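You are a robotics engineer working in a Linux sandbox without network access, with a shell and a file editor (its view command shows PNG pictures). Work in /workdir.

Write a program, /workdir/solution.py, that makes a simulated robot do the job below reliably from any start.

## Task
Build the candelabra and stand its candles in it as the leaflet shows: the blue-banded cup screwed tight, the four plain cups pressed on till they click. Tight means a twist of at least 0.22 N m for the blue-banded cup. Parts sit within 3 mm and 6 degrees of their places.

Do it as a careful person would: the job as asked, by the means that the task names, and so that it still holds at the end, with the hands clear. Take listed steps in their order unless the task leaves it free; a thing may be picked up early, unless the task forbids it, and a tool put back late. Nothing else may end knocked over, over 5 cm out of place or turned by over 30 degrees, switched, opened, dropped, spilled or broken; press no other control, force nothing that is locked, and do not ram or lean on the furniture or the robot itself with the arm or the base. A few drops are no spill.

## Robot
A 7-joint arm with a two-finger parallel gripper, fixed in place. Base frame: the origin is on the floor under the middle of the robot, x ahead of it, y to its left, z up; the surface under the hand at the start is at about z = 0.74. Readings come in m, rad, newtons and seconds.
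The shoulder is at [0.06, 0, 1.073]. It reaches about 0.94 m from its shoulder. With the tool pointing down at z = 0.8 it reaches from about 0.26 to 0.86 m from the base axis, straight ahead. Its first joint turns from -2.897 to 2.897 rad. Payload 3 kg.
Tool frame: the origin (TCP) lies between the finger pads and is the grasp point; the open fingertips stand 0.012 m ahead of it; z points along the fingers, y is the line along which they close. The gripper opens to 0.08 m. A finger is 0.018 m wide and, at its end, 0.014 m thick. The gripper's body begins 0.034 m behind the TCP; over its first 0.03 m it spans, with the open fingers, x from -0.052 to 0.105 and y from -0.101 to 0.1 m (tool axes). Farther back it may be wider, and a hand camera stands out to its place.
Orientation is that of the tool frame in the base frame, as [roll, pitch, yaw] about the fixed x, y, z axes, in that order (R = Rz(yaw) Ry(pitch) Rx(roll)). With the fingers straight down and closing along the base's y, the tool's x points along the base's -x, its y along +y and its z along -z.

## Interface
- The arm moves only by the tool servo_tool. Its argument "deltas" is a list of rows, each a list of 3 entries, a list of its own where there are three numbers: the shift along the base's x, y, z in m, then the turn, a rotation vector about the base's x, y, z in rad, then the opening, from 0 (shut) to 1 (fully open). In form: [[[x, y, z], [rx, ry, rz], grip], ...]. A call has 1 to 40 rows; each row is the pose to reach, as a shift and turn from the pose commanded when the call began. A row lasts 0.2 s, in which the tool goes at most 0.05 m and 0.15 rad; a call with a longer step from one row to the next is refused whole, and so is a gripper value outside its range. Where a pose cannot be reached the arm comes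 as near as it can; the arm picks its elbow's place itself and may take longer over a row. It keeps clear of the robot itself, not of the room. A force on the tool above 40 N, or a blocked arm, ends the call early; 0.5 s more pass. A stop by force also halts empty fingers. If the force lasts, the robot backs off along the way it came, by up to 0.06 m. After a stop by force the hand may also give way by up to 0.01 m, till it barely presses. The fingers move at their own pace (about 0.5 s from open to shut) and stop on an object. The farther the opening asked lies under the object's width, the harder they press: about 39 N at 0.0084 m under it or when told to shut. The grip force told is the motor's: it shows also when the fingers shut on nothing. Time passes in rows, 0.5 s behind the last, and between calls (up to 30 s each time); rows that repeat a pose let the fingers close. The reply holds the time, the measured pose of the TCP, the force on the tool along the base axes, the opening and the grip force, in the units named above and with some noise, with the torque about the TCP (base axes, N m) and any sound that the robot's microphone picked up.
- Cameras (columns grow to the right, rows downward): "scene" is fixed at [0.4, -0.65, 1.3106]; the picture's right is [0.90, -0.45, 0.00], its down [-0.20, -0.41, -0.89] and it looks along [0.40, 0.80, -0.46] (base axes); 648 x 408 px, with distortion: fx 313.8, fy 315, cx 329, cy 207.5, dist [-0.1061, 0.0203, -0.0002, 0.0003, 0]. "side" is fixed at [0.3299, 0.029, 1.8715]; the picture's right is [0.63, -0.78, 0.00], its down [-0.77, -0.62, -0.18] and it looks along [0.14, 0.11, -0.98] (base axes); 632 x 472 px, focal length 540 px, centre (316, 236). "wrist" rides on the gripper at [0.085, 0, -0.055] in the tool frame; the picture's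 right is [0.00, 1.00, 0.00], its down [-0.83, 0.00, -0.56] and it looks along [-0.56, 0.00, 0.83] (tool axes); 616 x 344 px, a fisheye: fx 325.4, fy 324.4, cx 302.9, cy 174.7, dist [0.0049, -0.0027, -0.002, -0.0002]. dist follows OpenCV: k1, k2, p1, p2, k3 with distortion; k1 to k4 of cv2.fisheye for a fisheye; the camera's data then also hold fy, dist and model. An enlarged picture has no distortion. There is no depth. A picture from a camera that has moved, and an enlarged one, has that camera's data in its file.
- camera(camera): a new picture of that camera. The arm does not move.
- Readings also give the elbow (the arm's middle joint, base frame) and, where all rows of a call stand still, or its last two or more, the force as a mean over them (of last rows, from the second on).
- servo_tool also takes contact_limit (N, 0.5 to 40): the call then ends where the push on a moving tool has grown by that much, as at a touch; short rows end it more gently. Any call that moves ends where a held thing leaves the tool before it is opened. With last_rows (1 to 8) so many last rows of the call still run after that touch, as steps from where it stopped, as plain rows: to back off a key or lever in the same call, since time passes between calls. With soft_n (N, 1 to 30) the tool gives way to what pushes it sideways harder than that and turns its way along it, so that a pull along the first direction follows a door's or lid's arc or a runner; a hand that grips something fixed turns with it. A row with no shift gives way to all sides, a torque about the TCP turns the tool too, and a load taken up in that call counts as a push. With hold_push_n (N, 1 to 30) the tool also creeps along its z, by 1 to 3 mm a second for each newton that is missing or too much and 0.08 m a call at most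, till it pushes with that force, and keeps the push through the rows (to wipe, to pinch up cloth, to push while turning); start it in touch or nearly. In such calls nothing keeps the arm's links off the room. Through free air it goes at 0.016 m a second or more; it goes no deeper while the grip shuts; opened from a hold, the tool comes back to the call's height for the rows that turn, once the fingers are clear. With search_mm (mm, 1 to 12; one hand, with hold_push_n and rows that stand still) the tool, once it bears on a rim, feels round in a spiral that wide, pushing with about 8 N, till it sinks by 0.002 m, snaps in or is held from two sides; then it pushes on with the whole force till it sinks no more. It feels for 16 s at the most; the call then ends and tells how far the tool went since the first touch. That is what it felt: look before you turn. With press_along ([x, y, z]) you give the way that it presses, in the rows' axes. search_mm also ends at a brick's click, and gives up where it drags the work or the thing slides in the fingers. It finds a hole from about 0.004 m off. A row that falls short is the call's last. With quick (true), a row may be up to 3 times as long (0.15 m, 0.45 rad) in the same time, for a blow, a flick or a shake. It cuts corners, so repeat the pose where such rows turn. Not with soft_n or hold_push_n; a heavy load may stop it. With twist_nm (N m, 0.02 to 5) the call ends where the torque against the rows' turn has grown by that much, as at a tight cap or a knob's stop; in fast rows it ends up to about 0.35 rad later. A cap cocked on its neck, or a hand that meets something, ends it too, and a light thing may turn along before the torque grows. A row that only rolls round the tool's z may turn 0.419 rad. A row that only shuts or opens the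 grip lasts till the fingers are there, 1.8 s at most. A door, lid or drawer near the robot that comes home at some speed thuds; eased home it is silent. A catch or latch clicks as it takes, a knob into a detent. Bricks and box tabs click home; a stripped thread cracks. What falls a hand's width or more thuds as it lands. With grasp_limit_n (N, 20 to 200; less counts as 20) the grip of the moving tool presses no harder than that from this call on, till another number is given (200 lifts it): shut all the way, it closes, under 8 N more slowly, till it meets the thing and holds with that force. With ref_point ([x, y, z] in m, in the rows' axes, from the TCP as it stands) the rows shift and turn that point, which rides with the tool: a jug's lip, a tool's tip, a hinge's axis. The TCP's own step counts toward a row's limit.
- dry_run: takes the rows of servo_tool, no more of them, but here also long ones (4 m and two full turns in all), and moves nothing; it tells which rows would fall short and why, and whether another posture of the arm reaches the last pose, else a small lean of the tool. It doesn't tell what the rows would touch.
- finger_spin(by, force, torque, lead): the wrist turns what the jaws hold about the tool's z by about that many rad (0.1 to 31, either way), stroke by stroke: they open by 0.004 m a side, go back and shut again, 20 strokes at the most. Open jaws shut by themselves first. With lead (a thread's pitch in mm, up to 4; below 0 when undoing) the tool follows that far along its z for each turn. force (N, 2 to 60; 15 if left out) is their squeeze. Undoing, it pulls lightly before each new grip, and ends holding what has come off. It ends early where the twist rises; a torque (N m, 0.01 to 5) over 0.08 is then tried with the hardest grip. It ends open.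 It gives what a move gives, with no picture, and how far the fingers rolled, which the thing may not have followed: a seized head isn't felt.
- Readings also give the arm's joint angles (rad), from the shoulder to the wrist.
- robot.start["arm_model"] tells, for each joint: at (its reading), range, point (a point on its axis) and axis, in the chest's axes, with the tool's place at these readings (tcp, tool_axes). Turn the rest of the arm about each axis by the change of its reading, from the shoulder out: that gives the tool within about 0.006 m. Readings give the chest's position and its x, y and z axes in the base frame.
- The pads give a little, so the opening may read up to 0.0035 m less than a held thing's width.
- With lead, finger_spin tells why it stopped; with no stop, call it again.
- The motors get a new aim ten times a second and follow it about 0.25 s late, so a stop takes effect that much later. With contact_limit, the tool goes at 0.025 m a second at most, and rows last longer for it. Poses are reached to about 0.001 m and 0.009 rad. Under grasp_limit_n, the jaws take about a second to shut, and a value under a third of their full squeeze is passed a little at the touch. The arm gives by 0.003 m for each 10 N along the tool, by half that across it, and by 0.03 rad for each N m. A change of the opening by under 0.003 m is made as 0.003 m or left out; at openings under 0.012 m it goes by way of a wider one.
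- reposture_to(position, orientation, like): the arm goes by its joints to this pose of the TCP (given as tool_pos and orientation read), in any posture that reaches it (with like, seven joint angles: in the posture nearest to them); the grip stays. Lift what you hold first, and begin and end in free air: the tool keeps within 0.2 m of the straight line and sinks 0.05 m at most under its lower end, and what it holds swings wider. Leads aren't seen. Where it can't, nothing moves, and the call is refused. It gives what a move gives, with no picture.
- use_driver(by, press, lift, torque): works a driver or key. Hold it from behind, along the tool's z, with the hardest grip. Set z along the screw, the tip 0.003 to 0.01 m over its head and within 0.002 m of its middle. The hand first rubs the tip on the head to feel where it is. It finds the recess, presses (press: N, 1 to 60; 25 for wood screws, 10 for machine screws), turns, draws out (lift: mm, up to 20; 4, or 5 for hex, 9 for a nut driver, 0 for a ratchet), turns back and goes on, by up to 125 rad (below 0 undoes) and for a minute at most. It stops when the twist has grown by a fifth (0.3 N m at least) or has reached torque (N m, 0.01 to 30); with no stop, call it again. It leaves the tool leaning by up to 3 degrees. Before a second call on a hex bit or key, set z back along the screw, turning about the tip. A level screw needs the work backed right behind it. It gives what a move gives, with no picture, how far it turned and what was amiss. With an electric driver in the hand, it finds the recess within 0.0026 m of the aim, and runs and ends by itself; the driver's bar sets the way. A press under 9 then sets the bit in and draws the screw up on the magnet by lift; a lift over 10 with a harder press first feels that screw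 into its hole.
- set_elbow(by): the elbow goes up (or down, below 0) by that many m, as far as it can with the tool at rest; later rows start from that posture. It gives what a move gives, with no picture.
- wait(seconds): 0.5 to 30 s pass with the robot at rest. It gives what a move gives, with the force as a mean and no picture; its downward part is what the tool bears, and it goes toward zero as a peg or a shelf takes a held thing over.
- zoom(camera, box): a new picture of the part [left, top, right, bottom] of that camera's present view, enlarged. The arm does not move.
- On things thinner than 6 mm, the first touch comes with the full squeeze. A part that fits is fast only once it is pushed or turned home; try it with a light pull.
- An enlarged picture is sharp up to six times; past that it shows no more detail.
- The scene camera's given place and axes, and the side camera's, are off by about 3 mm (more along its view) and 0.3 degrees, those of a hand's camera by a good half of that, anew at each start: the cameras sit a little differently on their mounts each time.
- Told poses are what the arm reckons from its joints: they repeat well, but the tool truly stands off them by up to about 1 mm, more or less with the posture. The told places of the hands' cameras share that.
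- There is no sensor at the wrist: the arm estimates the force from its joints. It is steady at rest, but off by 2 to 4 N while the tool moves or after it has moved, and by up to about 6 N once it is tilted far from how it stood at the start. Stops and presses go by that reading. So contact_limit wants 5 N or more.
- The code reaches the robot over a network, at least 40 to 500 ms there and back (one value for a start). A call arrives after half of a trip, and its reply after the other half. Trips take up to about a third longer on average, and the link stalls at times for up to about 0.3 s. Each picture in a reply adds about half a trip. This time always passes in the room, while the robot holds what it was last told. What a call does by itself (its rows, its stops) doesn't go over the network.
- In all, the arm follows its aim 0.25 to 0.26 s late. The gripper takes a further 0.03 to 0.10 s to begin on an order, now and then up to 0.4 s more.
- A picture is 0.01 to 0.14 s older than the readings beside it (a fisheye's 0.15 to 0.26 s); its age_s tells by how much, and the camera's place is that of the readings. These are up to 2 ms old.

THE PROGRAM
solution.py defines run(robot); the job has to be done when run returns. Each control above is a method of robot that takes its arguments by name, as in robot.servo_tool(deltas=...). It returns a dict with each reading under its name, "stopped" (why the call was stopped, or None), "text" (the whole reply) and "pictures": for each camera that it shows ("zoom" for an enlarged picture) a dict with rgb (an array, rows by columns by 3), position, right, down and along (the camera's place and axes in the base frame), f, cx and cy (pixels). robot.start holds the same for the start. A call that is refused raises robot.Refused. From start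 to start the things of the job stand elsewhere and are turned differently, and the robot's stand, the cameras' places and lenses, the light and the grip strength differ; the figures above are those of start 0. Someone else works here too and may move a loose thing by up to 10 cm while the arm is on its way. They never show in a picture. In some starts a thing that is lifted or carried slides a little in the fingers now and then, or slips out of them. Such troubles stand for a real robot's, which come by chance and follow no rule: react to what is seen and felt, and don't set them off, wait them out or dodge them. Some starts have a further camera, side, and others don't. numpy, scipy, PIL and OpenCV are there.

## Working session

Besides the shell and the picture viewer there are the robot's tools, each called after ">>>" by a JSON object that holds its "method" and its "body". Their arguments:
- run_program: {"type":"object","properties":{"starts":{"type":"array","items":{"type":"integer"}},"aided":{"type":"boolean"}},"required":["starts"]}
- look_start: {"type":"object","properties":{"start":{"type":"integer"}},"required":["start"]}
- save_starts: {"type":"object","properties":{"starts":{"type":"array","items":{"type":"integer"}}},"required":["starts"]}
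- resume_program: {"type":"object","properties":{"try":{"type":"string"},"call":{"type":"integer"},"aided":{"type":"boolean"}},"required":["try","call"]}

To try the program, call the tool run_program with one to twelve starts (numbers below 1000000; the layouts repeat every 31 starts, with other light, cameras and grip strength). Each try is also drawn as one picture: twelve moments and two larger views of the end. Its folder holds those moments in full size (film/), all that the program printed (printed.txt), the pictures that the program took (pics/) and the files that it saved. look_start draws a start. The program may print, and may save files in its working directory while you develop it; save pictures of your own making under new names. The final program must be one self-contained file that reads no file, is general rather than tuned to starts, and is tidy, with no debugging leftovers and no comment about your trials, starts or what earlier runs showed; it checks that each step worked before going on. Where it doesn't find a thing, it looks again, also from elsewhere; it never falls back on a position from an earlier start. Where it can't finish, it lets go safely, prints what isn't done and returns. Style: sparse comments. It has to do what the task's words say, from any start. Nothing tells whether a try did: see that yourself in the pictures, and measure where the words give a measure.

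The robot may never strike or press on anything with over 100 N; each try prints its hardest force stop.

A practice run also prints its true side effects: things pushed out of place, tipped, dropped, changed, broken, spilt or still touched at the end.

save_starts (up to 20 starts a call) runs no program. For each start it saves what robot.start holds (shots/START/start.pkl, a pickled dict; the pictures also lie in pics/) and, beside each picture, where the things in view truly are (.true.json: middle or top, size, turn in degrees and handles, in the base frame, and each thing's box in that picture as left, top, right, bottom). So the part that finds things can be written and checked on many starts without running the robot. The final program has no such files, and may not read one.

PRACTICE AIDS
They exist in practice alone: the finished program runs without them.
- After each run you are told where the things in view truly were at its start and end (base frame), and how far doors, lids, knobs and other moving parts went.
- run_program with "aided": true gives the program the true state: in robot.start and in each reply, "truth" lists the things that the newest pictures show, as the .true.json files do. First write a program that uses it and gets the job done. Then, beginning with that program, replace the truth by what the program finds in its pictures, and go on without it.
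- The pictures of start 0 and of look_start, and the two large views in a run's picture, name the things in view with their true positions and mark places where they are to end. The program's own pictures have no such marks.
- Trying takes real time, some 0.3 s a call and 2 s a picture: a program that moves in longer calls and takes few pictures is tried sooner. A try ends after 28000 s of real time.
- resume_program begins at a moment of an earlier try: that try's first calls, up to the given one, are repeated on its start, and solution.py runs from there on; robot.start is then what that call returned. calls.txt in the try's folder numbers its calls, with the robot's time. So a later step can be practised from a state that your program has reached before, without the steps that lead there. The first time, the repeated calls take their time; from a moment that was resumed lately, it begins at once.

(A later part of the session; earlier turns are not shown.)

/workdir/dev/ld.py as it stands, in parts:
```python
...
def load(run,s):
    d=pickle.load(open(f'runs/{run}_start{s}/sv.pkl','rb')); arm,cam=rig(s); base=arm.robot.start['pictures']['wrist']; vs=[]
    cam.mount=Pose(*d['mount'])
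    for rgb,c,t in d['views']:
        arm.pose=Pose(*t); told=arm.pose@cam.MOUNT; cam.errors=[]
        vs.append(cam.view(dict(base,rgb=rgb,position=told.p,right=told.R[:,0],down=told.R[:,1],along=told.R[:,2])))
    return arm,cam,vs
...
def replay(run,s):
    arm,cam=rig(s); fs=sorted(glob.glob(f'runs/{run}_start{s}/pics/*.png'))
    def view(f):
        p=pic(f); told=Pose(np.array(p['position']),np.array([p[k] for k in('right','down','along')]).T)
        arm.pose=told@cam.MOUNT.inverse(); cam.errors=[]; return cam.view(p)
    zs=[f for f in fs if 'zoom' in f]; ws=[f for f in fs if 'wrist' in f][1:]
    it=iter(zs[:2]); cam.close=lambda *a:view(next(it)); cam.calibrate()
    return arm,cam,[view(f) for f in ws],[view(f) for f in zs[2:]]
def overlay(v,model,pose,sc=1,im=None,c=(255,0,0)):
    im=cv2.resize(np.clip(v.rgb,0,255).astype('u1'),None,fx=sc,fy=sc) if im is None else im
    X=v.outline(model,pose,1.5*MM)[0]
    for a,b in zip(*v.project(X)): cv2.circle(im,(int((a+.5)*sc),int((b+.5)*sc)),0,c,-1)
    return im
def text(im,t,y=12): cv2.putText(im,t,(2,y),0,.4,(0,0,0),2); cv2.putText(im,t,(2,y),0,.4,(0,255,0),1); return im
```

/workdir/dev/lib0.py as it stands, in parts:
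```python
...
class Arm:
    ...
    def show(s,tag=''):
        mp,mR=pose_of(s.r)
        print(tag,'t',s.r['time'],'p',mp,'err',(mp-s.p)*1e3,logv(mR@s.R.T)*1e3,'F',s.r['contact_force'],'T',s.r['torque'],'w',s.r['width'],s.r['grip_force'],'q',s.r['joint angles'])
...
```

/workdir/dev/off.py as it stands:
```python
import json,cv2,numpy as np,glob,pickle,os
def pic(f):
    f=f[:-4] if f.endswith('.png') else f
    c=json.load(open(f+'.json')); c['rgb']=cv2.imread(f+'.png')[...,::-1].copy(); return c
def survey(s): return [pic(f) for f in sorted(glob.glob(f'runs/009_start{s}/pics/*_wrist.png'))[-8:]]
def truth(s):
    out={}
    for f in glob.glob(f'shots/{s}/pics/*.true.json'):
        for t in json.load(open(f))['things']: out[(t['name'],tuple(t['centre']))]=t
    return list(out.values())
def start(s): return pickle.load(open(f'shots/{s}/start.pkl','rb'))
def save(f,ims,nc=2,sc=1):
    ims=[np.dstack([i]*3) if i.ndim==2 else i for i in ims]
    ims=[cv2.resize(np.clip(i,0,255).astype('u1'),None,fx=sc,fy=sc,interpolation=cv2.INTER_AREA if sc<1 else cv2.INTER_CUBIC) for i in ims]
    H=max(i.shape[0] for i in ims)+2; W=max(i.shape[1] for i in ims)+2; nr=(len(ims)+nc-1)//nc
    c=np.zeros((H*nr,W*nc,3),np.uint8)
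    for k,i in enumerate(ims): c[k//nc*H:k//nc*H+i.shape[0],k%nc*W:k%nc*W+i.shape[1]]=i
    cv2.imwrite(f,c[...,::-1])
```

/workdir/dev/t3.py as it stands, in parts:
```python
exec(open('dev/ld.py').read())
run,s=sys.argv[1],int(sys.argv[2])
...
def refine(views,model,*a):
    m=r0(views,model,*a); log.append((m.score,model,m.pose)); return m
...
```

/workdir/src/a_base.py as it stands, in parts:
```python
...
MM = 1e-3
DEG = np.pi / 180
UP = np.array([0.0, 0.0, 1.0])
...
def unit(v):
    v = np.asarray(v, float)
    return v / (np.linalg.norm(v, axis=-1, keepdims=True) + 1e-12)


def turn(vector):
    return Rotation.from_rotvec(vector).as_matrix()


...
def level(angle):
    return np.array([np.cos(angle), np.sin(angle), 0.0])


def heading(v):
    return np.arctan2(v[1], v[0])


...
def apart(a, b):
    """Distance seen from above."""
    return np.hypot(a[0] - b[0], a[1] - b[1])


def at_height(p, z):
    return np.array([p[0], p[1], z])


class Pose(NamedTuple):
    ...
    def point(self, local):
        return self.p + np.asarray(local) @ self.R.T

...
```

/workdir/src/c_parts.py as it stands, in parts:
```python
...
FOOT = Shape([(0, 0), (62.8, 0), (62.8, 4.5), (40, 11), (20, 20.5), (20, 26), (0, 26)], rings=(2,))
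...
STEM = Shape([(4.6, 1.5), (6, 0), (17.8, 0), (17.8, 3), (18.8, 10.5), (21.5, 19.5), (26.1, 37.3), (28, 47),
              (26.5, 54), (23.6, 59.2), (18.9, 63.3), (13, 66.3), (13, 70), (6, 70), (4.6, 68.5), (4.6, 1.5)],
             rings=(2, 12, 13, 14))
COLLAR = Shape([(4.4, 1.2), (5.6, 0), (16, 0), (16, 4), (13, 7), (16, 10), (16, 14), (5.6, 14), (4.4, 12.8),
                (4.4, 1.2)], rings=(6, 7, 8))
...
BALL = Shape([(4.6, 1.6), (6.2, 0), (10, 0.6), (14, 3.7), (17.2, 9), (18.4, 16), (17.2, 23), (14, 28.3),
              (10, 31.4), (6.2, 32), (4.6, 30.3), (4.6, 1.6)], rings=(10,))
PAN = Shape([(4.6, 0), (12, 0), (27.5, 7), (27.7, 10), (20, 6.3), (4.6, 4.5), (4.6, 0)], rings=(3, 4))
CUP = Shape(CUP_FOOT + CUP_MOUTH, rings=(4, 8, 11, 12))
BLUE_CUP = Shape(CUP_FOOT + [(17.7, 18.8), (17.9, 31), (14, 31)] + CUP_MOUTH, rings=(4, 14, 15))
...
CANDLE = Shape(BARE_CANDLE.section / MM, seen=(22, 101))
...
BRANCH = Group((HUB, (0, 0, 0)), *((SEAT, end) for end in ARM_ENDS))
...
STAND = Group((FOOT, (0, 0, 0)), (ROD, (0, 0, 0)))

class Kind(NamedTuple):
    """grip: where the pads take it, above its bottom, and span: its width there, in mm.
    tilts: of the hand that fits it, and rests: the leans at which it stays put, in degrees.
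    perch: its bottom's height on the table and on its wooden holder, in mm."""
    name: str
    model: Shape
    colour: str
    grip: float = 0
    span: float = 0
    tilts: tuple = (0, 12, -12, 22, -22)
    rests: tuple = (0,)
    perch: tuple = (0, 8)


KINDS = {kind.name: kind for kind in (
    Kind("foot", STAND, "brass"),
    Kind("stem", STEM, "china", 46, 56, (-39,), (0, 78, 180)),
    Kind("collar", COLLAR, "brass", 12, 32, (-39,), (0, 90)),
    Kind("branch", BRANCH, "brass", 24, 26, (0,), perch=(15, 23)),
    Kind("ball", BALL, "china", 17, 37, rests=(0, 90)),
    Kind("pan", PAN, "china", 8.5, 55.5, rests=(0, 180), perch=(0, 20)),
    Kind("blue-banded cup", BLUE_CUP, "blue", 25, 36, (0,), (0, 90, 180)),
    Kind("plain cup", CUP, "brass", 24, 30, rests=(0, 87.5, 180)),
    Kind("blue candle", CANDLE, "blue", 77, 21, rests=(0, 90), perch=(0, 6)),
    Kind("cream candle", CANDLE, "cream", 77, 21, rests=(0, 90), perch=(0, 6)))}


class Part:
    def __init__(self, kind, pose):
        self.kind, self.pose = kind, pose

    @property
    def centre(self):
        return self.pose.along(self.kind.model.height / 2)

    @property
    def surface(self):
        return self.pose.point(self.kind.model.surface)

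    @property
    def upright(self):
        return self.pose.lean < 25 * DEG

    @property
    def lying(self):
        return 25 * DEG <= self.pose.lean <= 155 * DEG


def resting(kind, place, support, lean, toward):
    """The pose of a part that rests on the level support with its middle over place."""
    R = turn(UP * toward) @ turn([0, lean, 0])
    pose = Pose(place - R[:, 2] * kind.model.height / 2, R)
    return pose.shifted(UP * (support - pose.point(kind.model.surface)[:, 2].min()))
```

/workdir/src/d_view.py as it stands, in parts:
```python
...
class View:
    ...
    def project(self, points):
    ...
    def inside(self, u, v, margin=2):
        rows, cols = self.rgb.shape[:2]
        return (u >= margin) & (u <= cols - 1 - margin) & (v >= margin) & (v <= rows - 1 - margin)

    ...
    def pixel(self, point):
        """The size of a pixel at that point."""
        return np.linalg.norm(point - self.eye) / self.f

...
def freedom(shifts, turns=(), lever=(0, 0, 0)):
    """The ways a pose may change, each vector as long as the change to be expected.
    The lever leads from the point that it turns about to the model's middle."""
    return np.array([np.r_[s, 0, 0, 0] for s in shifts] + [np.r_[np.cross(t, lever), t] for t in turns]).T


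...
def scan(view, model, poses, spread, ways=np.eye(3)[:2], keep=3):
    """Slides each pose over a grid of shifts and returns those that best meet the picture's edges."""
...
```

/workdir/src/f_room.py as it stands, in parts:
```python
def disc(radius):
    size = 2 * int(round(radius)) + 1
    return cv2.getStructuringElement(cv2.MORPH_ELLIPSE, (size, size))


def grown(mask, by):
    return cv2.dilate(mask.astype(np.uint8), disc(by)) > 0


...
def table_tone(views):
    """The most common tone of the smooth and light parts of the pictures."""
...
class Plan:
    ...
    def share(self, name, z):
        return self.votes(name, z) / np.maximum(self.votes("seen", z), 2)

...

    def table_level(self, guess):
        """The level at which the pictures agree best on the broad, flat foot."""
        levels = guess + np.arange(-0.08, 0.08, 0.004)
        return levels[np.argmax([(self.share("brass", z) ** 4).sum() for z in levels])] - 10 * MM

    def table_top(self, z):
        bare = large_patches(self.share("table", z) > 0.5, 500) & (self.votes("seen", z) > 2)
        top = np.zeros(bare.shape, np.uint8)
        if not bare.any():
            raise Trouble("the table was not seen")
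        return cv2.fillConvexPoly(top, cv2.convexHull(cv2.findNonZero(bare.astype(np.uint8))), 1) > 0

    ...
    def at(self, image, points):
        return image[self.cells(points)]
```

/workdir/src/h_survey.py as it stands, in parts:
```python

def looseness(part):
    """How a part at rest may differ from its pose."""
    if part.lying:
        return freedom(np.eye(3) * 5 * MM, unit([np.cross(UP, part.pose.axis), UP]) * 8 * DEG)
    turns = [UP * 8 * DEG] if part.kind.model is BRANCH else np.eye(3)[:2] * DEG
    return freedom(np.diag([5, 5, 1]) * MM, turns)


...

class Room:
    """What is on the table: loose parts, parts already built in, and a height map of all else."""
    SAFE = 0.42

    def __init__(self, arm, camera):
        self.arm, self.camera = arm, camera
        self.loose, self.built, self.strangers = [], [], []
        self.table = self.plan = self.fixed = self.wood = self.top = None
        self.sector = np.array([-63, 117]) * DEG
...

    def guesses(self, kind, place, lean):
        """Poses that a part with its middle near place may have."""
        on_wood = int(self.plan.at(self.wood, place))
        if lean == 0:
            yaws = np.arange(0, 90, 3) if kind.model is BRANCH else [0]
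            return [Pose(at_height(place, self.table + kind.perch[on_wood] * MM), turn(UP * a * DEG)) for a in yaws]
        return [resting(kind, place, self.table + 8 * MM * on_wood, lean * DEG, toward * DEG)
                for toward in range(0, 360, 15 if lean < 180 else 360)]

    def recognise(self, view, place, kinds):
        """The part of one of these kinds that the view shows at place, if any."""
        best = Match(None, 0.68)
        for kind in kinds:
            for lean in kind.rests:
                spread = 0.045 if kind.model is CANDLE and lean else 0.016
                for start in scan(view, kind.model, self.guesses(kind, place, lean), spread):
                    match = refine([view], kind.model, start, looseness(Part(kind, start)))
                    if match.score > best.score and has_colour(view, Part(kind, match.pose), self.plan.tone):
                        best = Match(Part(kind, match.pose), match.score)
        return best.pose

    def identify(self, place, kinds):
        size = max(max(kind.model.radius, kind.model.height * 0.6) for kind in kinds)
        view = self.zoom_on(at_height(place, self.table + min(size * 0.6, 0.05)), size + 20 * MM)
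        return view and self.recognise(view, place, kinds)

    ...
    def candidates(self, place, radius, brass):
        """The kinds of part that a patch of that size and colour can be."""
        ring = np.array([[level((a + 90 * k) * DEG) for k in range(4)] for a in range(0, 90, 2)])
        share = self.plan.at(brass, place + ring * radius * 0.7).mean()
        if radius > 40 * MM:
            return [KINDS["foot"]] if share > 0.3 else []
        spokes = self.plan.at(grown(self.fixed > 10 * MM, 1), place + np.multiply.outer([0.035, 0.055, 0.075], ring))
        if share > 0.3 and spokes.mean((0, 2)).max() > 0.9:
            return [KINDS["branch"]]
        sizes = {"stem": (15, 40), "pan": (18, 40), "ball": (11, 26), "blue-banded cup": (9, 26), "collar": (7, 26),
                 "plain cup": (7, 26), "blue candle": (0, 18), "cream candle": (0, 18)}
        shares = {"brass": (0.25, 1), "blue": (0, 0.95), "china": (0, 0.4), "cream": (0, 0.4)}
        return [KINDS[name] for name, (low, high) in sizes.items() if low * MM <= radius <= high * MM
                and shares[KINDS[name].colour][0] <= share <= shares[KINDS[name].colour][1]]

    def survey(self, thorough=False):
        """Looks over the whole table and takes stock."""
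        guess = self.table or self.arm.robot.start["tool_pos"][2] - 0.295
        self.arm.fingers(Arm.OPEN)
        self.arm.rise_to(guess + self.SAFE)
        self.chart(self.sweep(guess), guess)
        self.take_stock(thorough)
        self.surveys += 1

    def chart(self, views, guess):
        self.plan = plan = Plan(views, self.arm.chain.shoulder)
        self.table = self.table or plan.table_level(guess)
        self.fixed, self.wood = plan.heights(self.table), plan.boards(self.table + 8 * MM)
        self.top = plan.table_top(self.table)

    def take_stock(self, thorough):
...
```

View /workdir/pics/id.png

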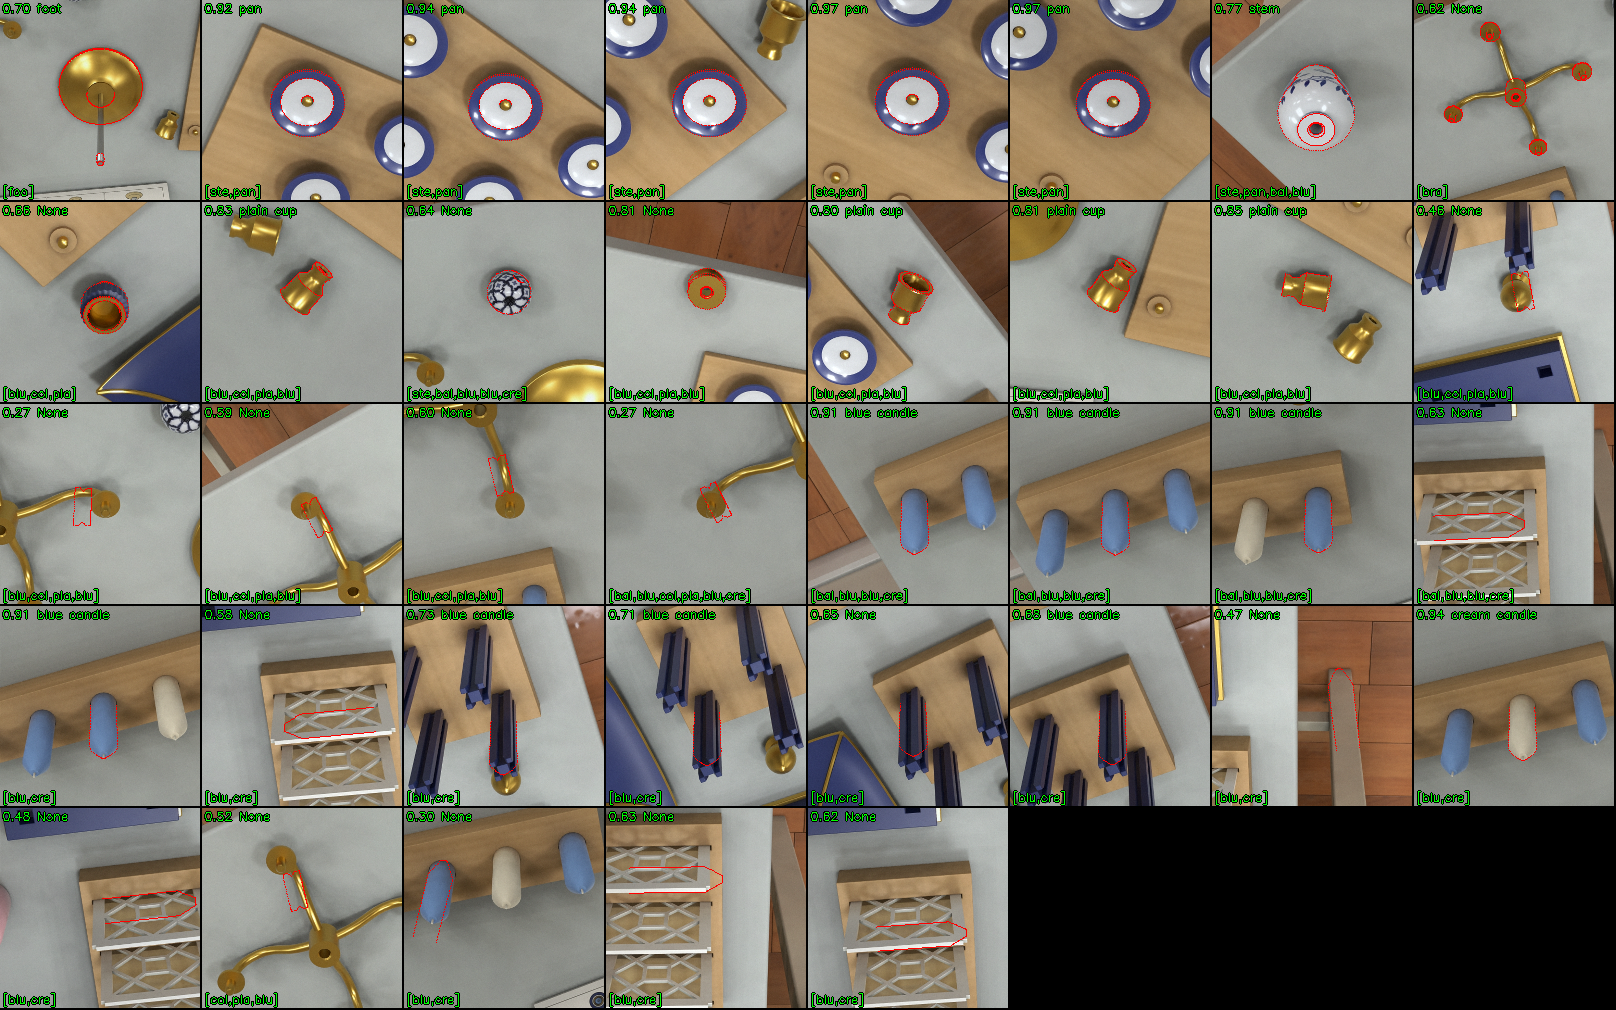

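```bash
cd /workdir && cat > dev/t4.py <<'E'
exec(open('dev/ld.py').read())
run,s=sys.argv[1],int(sys.argv[2])
arm,cam,vs,zs=replay(run,s); room=Room(arm,cam); room.table=.74; room.chart(vs,.74); out=[]
def zoom_on(point,radius):
    off=[np.linalg.norm(np.cross(point-v.eye,v.camera.axis)) for v in zs]
    return zs[np.argmin(off)] if min(off)<.012 else None
room.zoom_on=zoom_on
def recognise(view,place,kinds):
    res=[]
    for kind in kinds:
        for lean in kind.rests:
            if kind.model is CANDLE and (lean or kind.colour=='cream'): continue
            ms=[refine([view],kind.model,st,np.c_[looseness(Part(kind,st)),[0,0,.003,0,0,0]]) for st in scan(view,kind.model,room.guesses(kind,place,lean),.016)]
            if not ms: continue
            m=max(ms,key=lambda m:m.score); u,v=view.project(m.pose.point(kind.model.surface[::5]))
            mask=np.zeros(view.rgb.shape[:2],'u1'); ok=view.inside(u,v); mask[v[ok].astype(int),u[ok].astype(int)]=1
            mask=cv2.erode(cv2.morphologyEx(mask,cv2.MORPH_CLOSE,disc(8)),disc(2))>0
            res.append((m.score,kind.name,lean,tuple(m.pose),(view.tones[mask]-room.plan.tone)[::5]))
    res.sort(key=lambda r:-r[0]); out.append((place,room.plan.at(room.fixed,place),cv2.resize(view.rgb,(100,100),interpolation=cv2.INTER_AREA).astype('u1'),res))
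    if res and res[0][1]=='branch' and res[0][0]>.5: return Part(KINDS['branch'],Pose(*res[0][3]))
room.recognise=recognise; room.take_stock(False); pickle.dump(out,open(f'dev/id_{s}.pkl','wb'))
E
(python dev/t4.py 025 0; python dev/t4.py 025 1) & (python dev/t4.py 025 2; python dev/t4.py 025 3); wait
cat > dev/t5.py <<'E'
exec(open('dev/ld.py').read())
ims=[]
for s in range(4):
  for place,h,im,res in pickle.load(open(f'dev/id_{s}.pkl','rb')):
    if not res or res[0][0]<.45: continue
    sc,n,lean,pose,t=res[0]; red,yel,li=t.T
    c=np.zeros((150,112,3),'u1'); c[:100,:100]=im
    text(c,'%.2f %s%d'%(sc,n[:6],lean),10)
    if len(res)>1: text(c,'%.2f %s%d'%(res[1][0],res[1][1][:6],res[1][2]),97)
    cv2.putText(c,'br%.2f bl%.2f'%((yel-.9*red>.2).mean(),(yel<-.08).mean()),(0,112),0,.38,(255,255,255)); cv2.putText(c,'%.2f %.2f %.1f'%tuple(np.median(t,0)),(0,126),0,.38,(255,255,255)); cv2.putText(c,'sd%.2f h%d'%(li.std(),h*1e3),(0,140),0,.38,(255,255,255))
    ims.append((n,lean,c))
ims.sort(key=lambda i:i[:2]); save('pics/id.png',[i[2] for i in ims],14)
E
python dev/t5.py
```

```text
(no output)
```

View /workdir/pics/id.png

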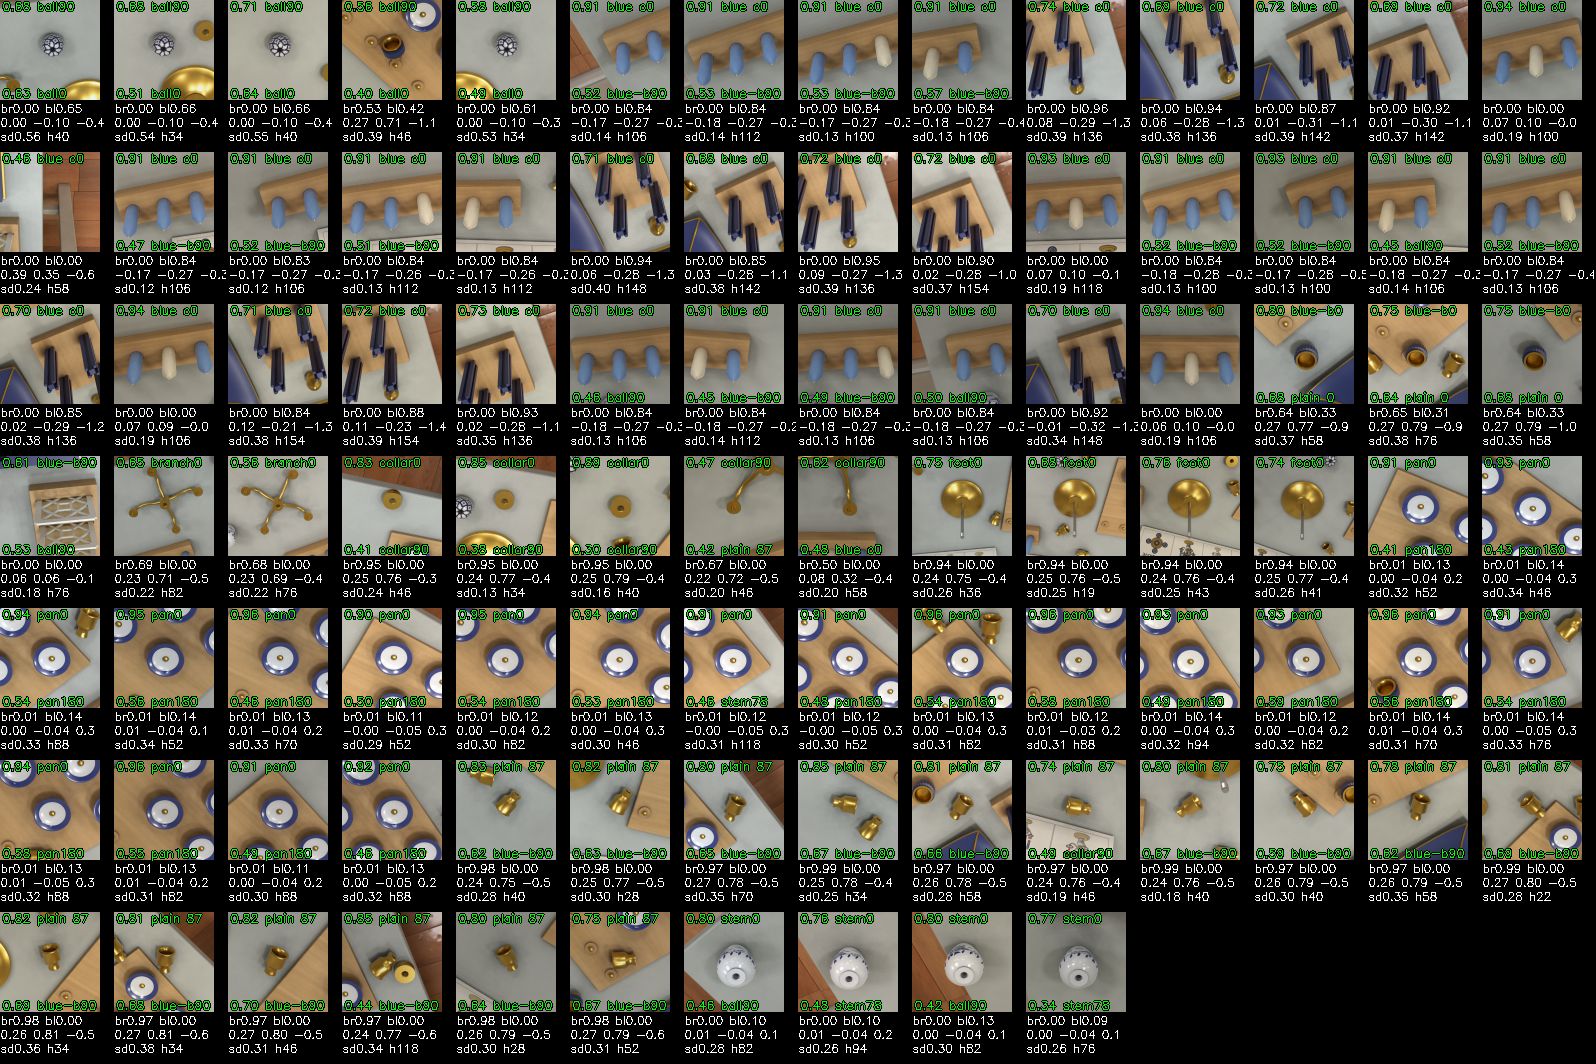

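```bash
cd /workdir && cat > dev/t6.py <<'E'
exec(open('dev/ld.py').read())
ims=[]
for s,pl in ((2,None),(2,(.612,.159)),(3,(.511,.167)),(1,(.644,.055))):
  if pl is None:
    for place,h,im,res in pickle.load(open(f'dev/id_{s}.pkl','rb')):
        if res and res[0][1]=='ball' and np.median(res[0][4][:,1])>.5: pl=place[:2]; print(pl,[(round(r[0],2),r[1],r[2]) for r in res])
  arm,cam,vs,zs=replay('025',s); p=np.array([*pl,.77])
  off=[np.linalg.norm(np.cross(p-v.eye,v.camera.axis)) for v in zs]; v=zs[np.argmin(off)]; print(min(off),v.rgb.shape)
  ims.append(cv2.resize(v.rgb,(400,400)))
save('pics/id.png',ims,4)
E
python dev/t6.py
```

```text
[0.34 0.6 ] [(np.float32(0.56), 'ball', 90), (np.float32(0.4), 'ball', 0), (np.float32(0.36), 'collar', 90), (np.float32(0.34), 'blue-banded cup', 0), (np.float32(0.31), 'blue-banded cup', 90), (np.float32(0.31), 'plain cup', 0), (np.float32(0.31), 'plain cup', 87.5), (np.float32(0.29), 'blue candle', 0), (np.float32(0.26), 'blue-banded cup', 180), (np.float32(0.26), 'plain cup', 180), (np.float32(0.26), 'collar', 0)]
0.0027753463330872303 (616, 616, 3)
0.012237596861975444 (616, 616, 3)
0.014900542767530943 (616, 616, 3)
0.009535425851999707 (616, 616, 3)
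```

View /workdir/pics/id.png

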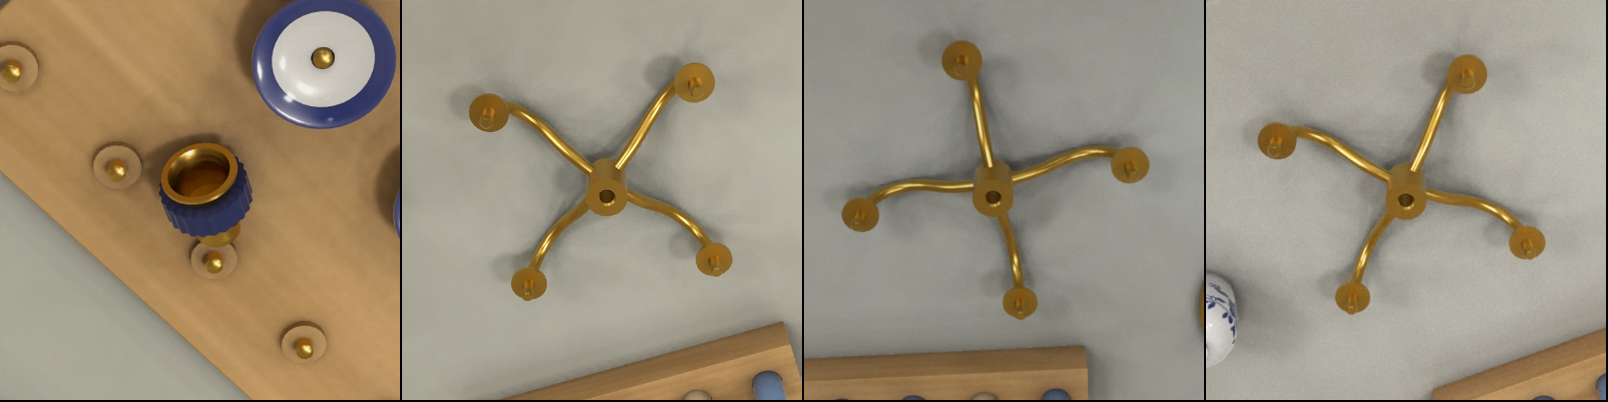

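```bash
cd /workdir && python - <<'E'
import re
def sub(f,a,b):
    s=open(f).read(); assert a in s,(f,a); open(f,'w').write(s.replace(a,b,1))
def between(f,a,b,new):
    s=open(f).read(); i=s.index(a); j=s.index(b,i); open(f,'w').write(s[:i]+new+s[j:])
between('src/c_parts.py','class Kind(','class Part:','''class Kind(NamedTuple):
    """least: the share of its outline that has to show.
    grip: where the pads take it, above its bottom, and span: its width there, in mm.
    tilts: of the hand that fits it, and rests: the leans at which it stays put, in degrees.
    perch: its bottom's height on the table and on its wooden holder, in mm."""
    name: str
    model: Shape
    colour: str
    least: float
    grip: float = 0
    span: float = 0
    tilts: tuple = (0, 12, -12, 22, -22)
    rests: tuple = (0,)
    perch: tuple = (0, 8)


KINDS = {kind.name: kind for kind in (
    Kind("foot", STAND, "brass", 0.5),
    Kind("stem", STEM, "china", 0.55, 46, 56, (-39,), (0, 78, 180)),
    Kind("collar", COLLAR, "brass", 0.6, 12, 32, (-39,), (0, 90)),
    Kind("branch", BRANCH, "brass", 0.42, 24, 26, (0,), perch=(15, 23)),
    Kind("ball", BALL, "china", 0.42, 17, 37, rests=(0, 90)),
    Kind("pan", PAN, "china", 0.65, 8.5, 55.5, rests=(0, 180), perch=(0, 20)),
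    Kind("blue-banded cup", BLUE_CUP, "banded", 0.52, 25, 36, (0,), (0, 90, 66, 78, 180)),
    Kind("plain cup", CUP, "brass", 0.58, 24, 30, rests=(0, 87.5, 75, 100, 180)),
    Kind("blue candle", CANDLE, "blue", 0.7, 77, 21, rests=(0, 90), perch=(0, 6)),
    Kind("cream candle", CANDLE, "cream", 0.75, 77, 21, rests=(0, 90), perch=(0, 6)))}


''')
between('src/h_survey.py','def looseness','class Room:','''def looseness(part, rise=MM):
    """How a part at rest may differ from its pose."""
    if part.lying:
        return freedom(np.eye(3) * 5 * MM, unit([np.cross(UP, part.pose.axis), UP]) * 8 * DEG)
    turns = [UP * 8 * DEG] if part.kind.model is BRANCH else np.eye(3)[:2] * DEG
    return freedom(np.diag([5 * MM, 5 * MM, rise]), turns)


def has_colour(view, part, tone):
    """Whether what the view shows inside the part's outline is of its kind's colours."""
    u, v = view.project(part.surface)
    inside, mask = view.inside(u, v), np.zeros(view.rgb.shape[:2], bool)
    mask[v[inside].astype(int), u[inside].astype(int)] = True
    gap = 1.5 * MM / view.pixel(part.centre)
    tones = view.tones[~grown(~grown(mask, gap), 1.4 * gap)] - tone
    if not len(tones):
        return False
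    brass, blue = (tones[:, 1] - 0.9 * tones[:, 0] > 0.2).mean(), (tones[:, 1] < -0.08).mean()
    red, yellow, _ = np.median(tones, axis=0)
    return dict(brass=brass > (0.45 if part.kind.model is BRANCH else 0.8) and blue < 0.08,
                banded=brass > 0.2 and blue > 0.15,
                china=brass < 0.12 and blue > 0.04 and abs(red) < 0.08 and np.percentile(tones[:, 2], 90) > -0.4,
                blue=red < -0.09 and yellow < -0.15,
                cream=brass < 0.1 and 0.03 < yellow < 0.2 and red < 0.15)[part.kind.colour]


''')
between('src/h_survey.py','    def guesses(','    def identify(','''    def guesses(self, kind, place, lean):
        """Poses that a part with its middle near place may have."""
        on_wood = int(self.plan.at(self.wood, place))
        if lean == 0:
            yaws = np.arange(0, 90, 3) if kind.model is BRANCH else [0]
            return [Pose(at_height(place, self.table + kind.perch[on_wood] * MM), turn(UP * a * DEG)) for a in yaws]
        return [resting(kind, place, self.table + 8 * MM * on_wood, lean * DEG, toward * DEG)
                for toward in range(0, 360, 15 if lean < 180 else 360)]

    def recognise(self, view, place, kinds):
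        """The part of one of these kinds that the view shows at place, if any."""
        best, merit = None, 0.0
        for kind in kinds:
            for lean in kind.rests:
                if merit > 0.2 and lean not in kind.rests[:2] or merit > 0 and lean and kind.model in (BALL, CANDLE):
                    continue
                spread = 0.045 if kind.model is CANDLE and lean else 0.016
                for start in scan(view, kind.model, self.guesses(kind, place, lean), spread):
                    match = refine([view], kind.model, start, looseness(Part(kind, start), 3 * MM))
                    if match.score - kind.least > merit and has_colour(view, Part(kind, match.pose), self.plan.tone):
                        best, merit = Part(kind, match.pose), match.score - kind.least
        return best

''')
between('src/h_survey.py','        sizes = {"stem"','    def survey(','''        sizes = {"stem": (15, 40), "pan": (18, 40), "ball": (11, 26), "plain cup": (7, 26), "blue-banded cup": (9, 26),
                 "collar": (7, 26), "blue candle": (0, 18), "cream candle": (0, 18)}
        shares = dict(brass=(0.25, 1), banded=(0, 0.95))
        return [KINDS[name] for name, (low, high) in sizes.items() if low * MM <= radius <= high * MM
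                and np.clip(share, *shares.get(KINDS[name].colour, (0, 0.4))) == share]

''')
between('src/f_room.py','    def table_level(','    def table_top(','''    def table_level(self, guess, views):
        """The table's height, from the broad brass foot that stands on it."""
        levels = guess + np.arange(-0.08, 0.08, 0.004)
        z = levels[np.argmax([(self.share("brass", z) ** 4).sum() for z in levels])]
        depth = ndimage.distance_transform_edt(grown(self.share("brass", z) > 0.5, 1))
        place = self.place(np.unravel_index(cv2.blur(depth, (5, 5)).argmax(), depth.shape))
        fit = refine(views, FOOT, Pose(at_height(place, z - 10 * MM)), freedom(np.eye(3) * 10 * MM), 8 * MM)
        return fit.pose.p[2]

''')
sub('src/h_survey.py','plan.table_level(guess)','plan.table_level(guess, views)')
E
sed -i 's/min(off)<.012/min(off)<.02/' dev/t3.py
(for s in 0 1; do python dev/t3.py 025 $s; done) & (sleep 5;for s in 3 2; do python dev/t3.py 025 $s; done); wait
```

```text
0.7376730689094954 {'foot': 1, 'pan': 5, 'stem': 1, 'blue-banded cup': 1, 'branch': 1, 'ball': 1, 'plain cup': 4, 'collar': 1, 'blue candle': 4, 'cream candle': 1}
0.7395771611072574 {'foot': 1, 'pan': 5, 'stem': 1, 'plain cup': 4, 'blue-banded cup': 1, 'ball': 1, 'blue candle': 4, 'collar': 1, 'cream candle': 1}
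0.7396572409593543 {'foot': 1, 'pan': 5, 'stem': 1, 'branch': 1, 'plain cup': 4, 'blue-banded cup': 1, 'ball': 1, 'collar': 1, 'blue candle': 4, 'cream candle': 1}
0.7376891410302976 {'foot': 1, 'pan': 5, 'stem': 1, 'branch': 1, 'ball': 1, 'plain cup': 4, 'collar': 1, 'blue-banded cup': 1, 'blue candle': 4, 'cream candle': 1}
```

```bash
cd /workdir && cat > dev/t6.py <<'E'
exec(open('dev/ld.py').read())
ims=[]
for s,pl,yaw in ((2,(.612,.159),0),(3,(.511,.167),-127),(1,(.644,.055),1),(0,(.582,.012),-48)):
  arm,cam,vs,zs=replay('025',s); p=np.array([*pl,.79])
  off=[np.linalg.norm(np.cross(p-v.eye,v.camera.axis)) for v in zs]; v=zs[np.argmin(off)]
  poses=[Pose(np.array([*pl,.755]),turn(UP*a*DEG)) for a in range(0,90,3)]
  for st in scan(v,BRANCH,poses,.016)+[Pose(np.array([*pl,.755]),turn(UP*yaw*DEG))]:
    m=refine([v],BRANCH,st,looseness(Part(KINDS['branch'],st),.003)); print(s,'%.2f'%m.score,m.pose.p*1e3,round(heading(m.pose.R[:,0])/DEG%90,1),has_colour(v,Part(KINDS['branch'],m.pose),table_tone(vs)))
  ims.append(overlay(v,BRANCH,m.pose))
save('pics/id.png',ims[:2],2,1.3)
E
python dev/t6.py
```

```text
2 0.67 [612.72 157.43 754.06] 90.0 True
2 0.67 [612.72 157.43 754.04] 90.0 True
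2 0.67 [612.73 157.45 754.04] 90.0 True
2 0.67 [612.74 157.45 754.02] 90.0 True
3 0.58 [512.07 167.55 752.39] 53.2 True
3 0.58 [512.07 167.54 752.41] 53.2 True
3 0.25 [512.07 167.54 753.11] 56.4 True
3 0.57 [512.06 167.54 752.41] 53.2 True
1 0.55 [646.32  54.99 753.62] 1.2 True
1 0.56 [646.36  55.01 753.57] 1.2 True
1 0.24 [646.81  55.17 753.17] 85.8 True
1 0.55 [646.28  54.97 753.67] 1.1 True
0 0.64 [582.83  12.59 751.96] 41.7 True
0 0.66 [582.85  12.59 751.99] 41.7 True
0 0.65 [582.81  12.58 752.  ] 41.7 True
0 0.65 [582.86  12.6  751.94] 41.7 True
```

View /workdir/pics/id.png

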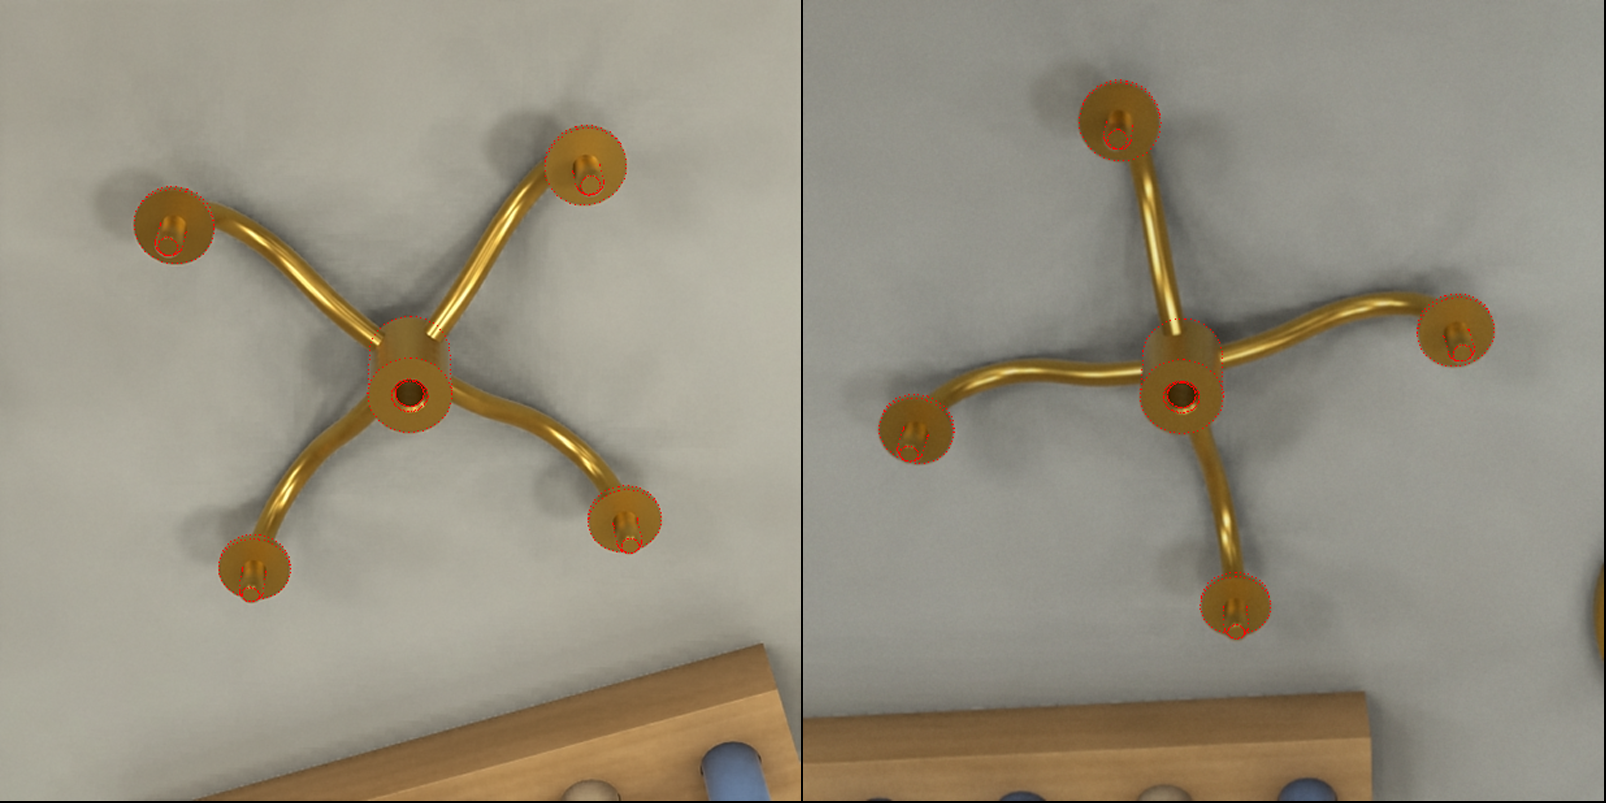

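```bash
cd /workdir && cat > dev/t6.py <<'E'
exec(open('dev/ld.py').read())
ims=[]
for s,pl in ((2,(.612,.159)),(3,(.511,.167)),(1,(.644,.055)),(0,(.582,.012))):
  arm,cam,vs,zs=replay('025',s); room=Room(arm,cam); room.chart(vs,.74); c0=room.candidates
  def cand(place,radius,brass):
      k=c0(place,radius,brass)
      if apart(place,pl)<.03:
        ring = np.array([[level((a + 90 * k) * DEG) for k in range(4)] for a in range(0, 90, 2)])
        sp=room.plan.at(grown(room.fixed > 10 * MM, 1), place + np.multiply.outer([0.035, 0.055, 0.075], ring))
        print(s,(place[:2]-pl)*1e3,radius,sp.mean((0,2)).max(),room.plan.at(brass,place+ring*radius*.7).mean(),[x.name for x in k], min(np.linalg.norm(np.cross(at_height(place,.79)-v.eye,v.camera.axis)) for v in zs))
      return []
  room.candidates=cand; room.take_stock(False)
E
python dev/t6.py
```

```text
2 [3.9 1.1] 0.022627416997969524 0.9166666666666666 0.39716490299823637 ['branch'] 0.0027762809800847043
3 [-3.   9.1] 0.025298221281347035 0.8333333333333334 0.39105820105820105 ['stem', 'pan', 'ball', 'plain cup', 'blue-banded cup', 'collar'] 0.0009402233717226157
1 [0.1 1.2] 0.01788854381999832 1.0 0.515895061728395 ['branch'] 0.0015344505577327976
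0 [ 2.2 -0.1] 0.02 1.0 0.5099999999999999 ['branch'] 0.0008334750266714512
```

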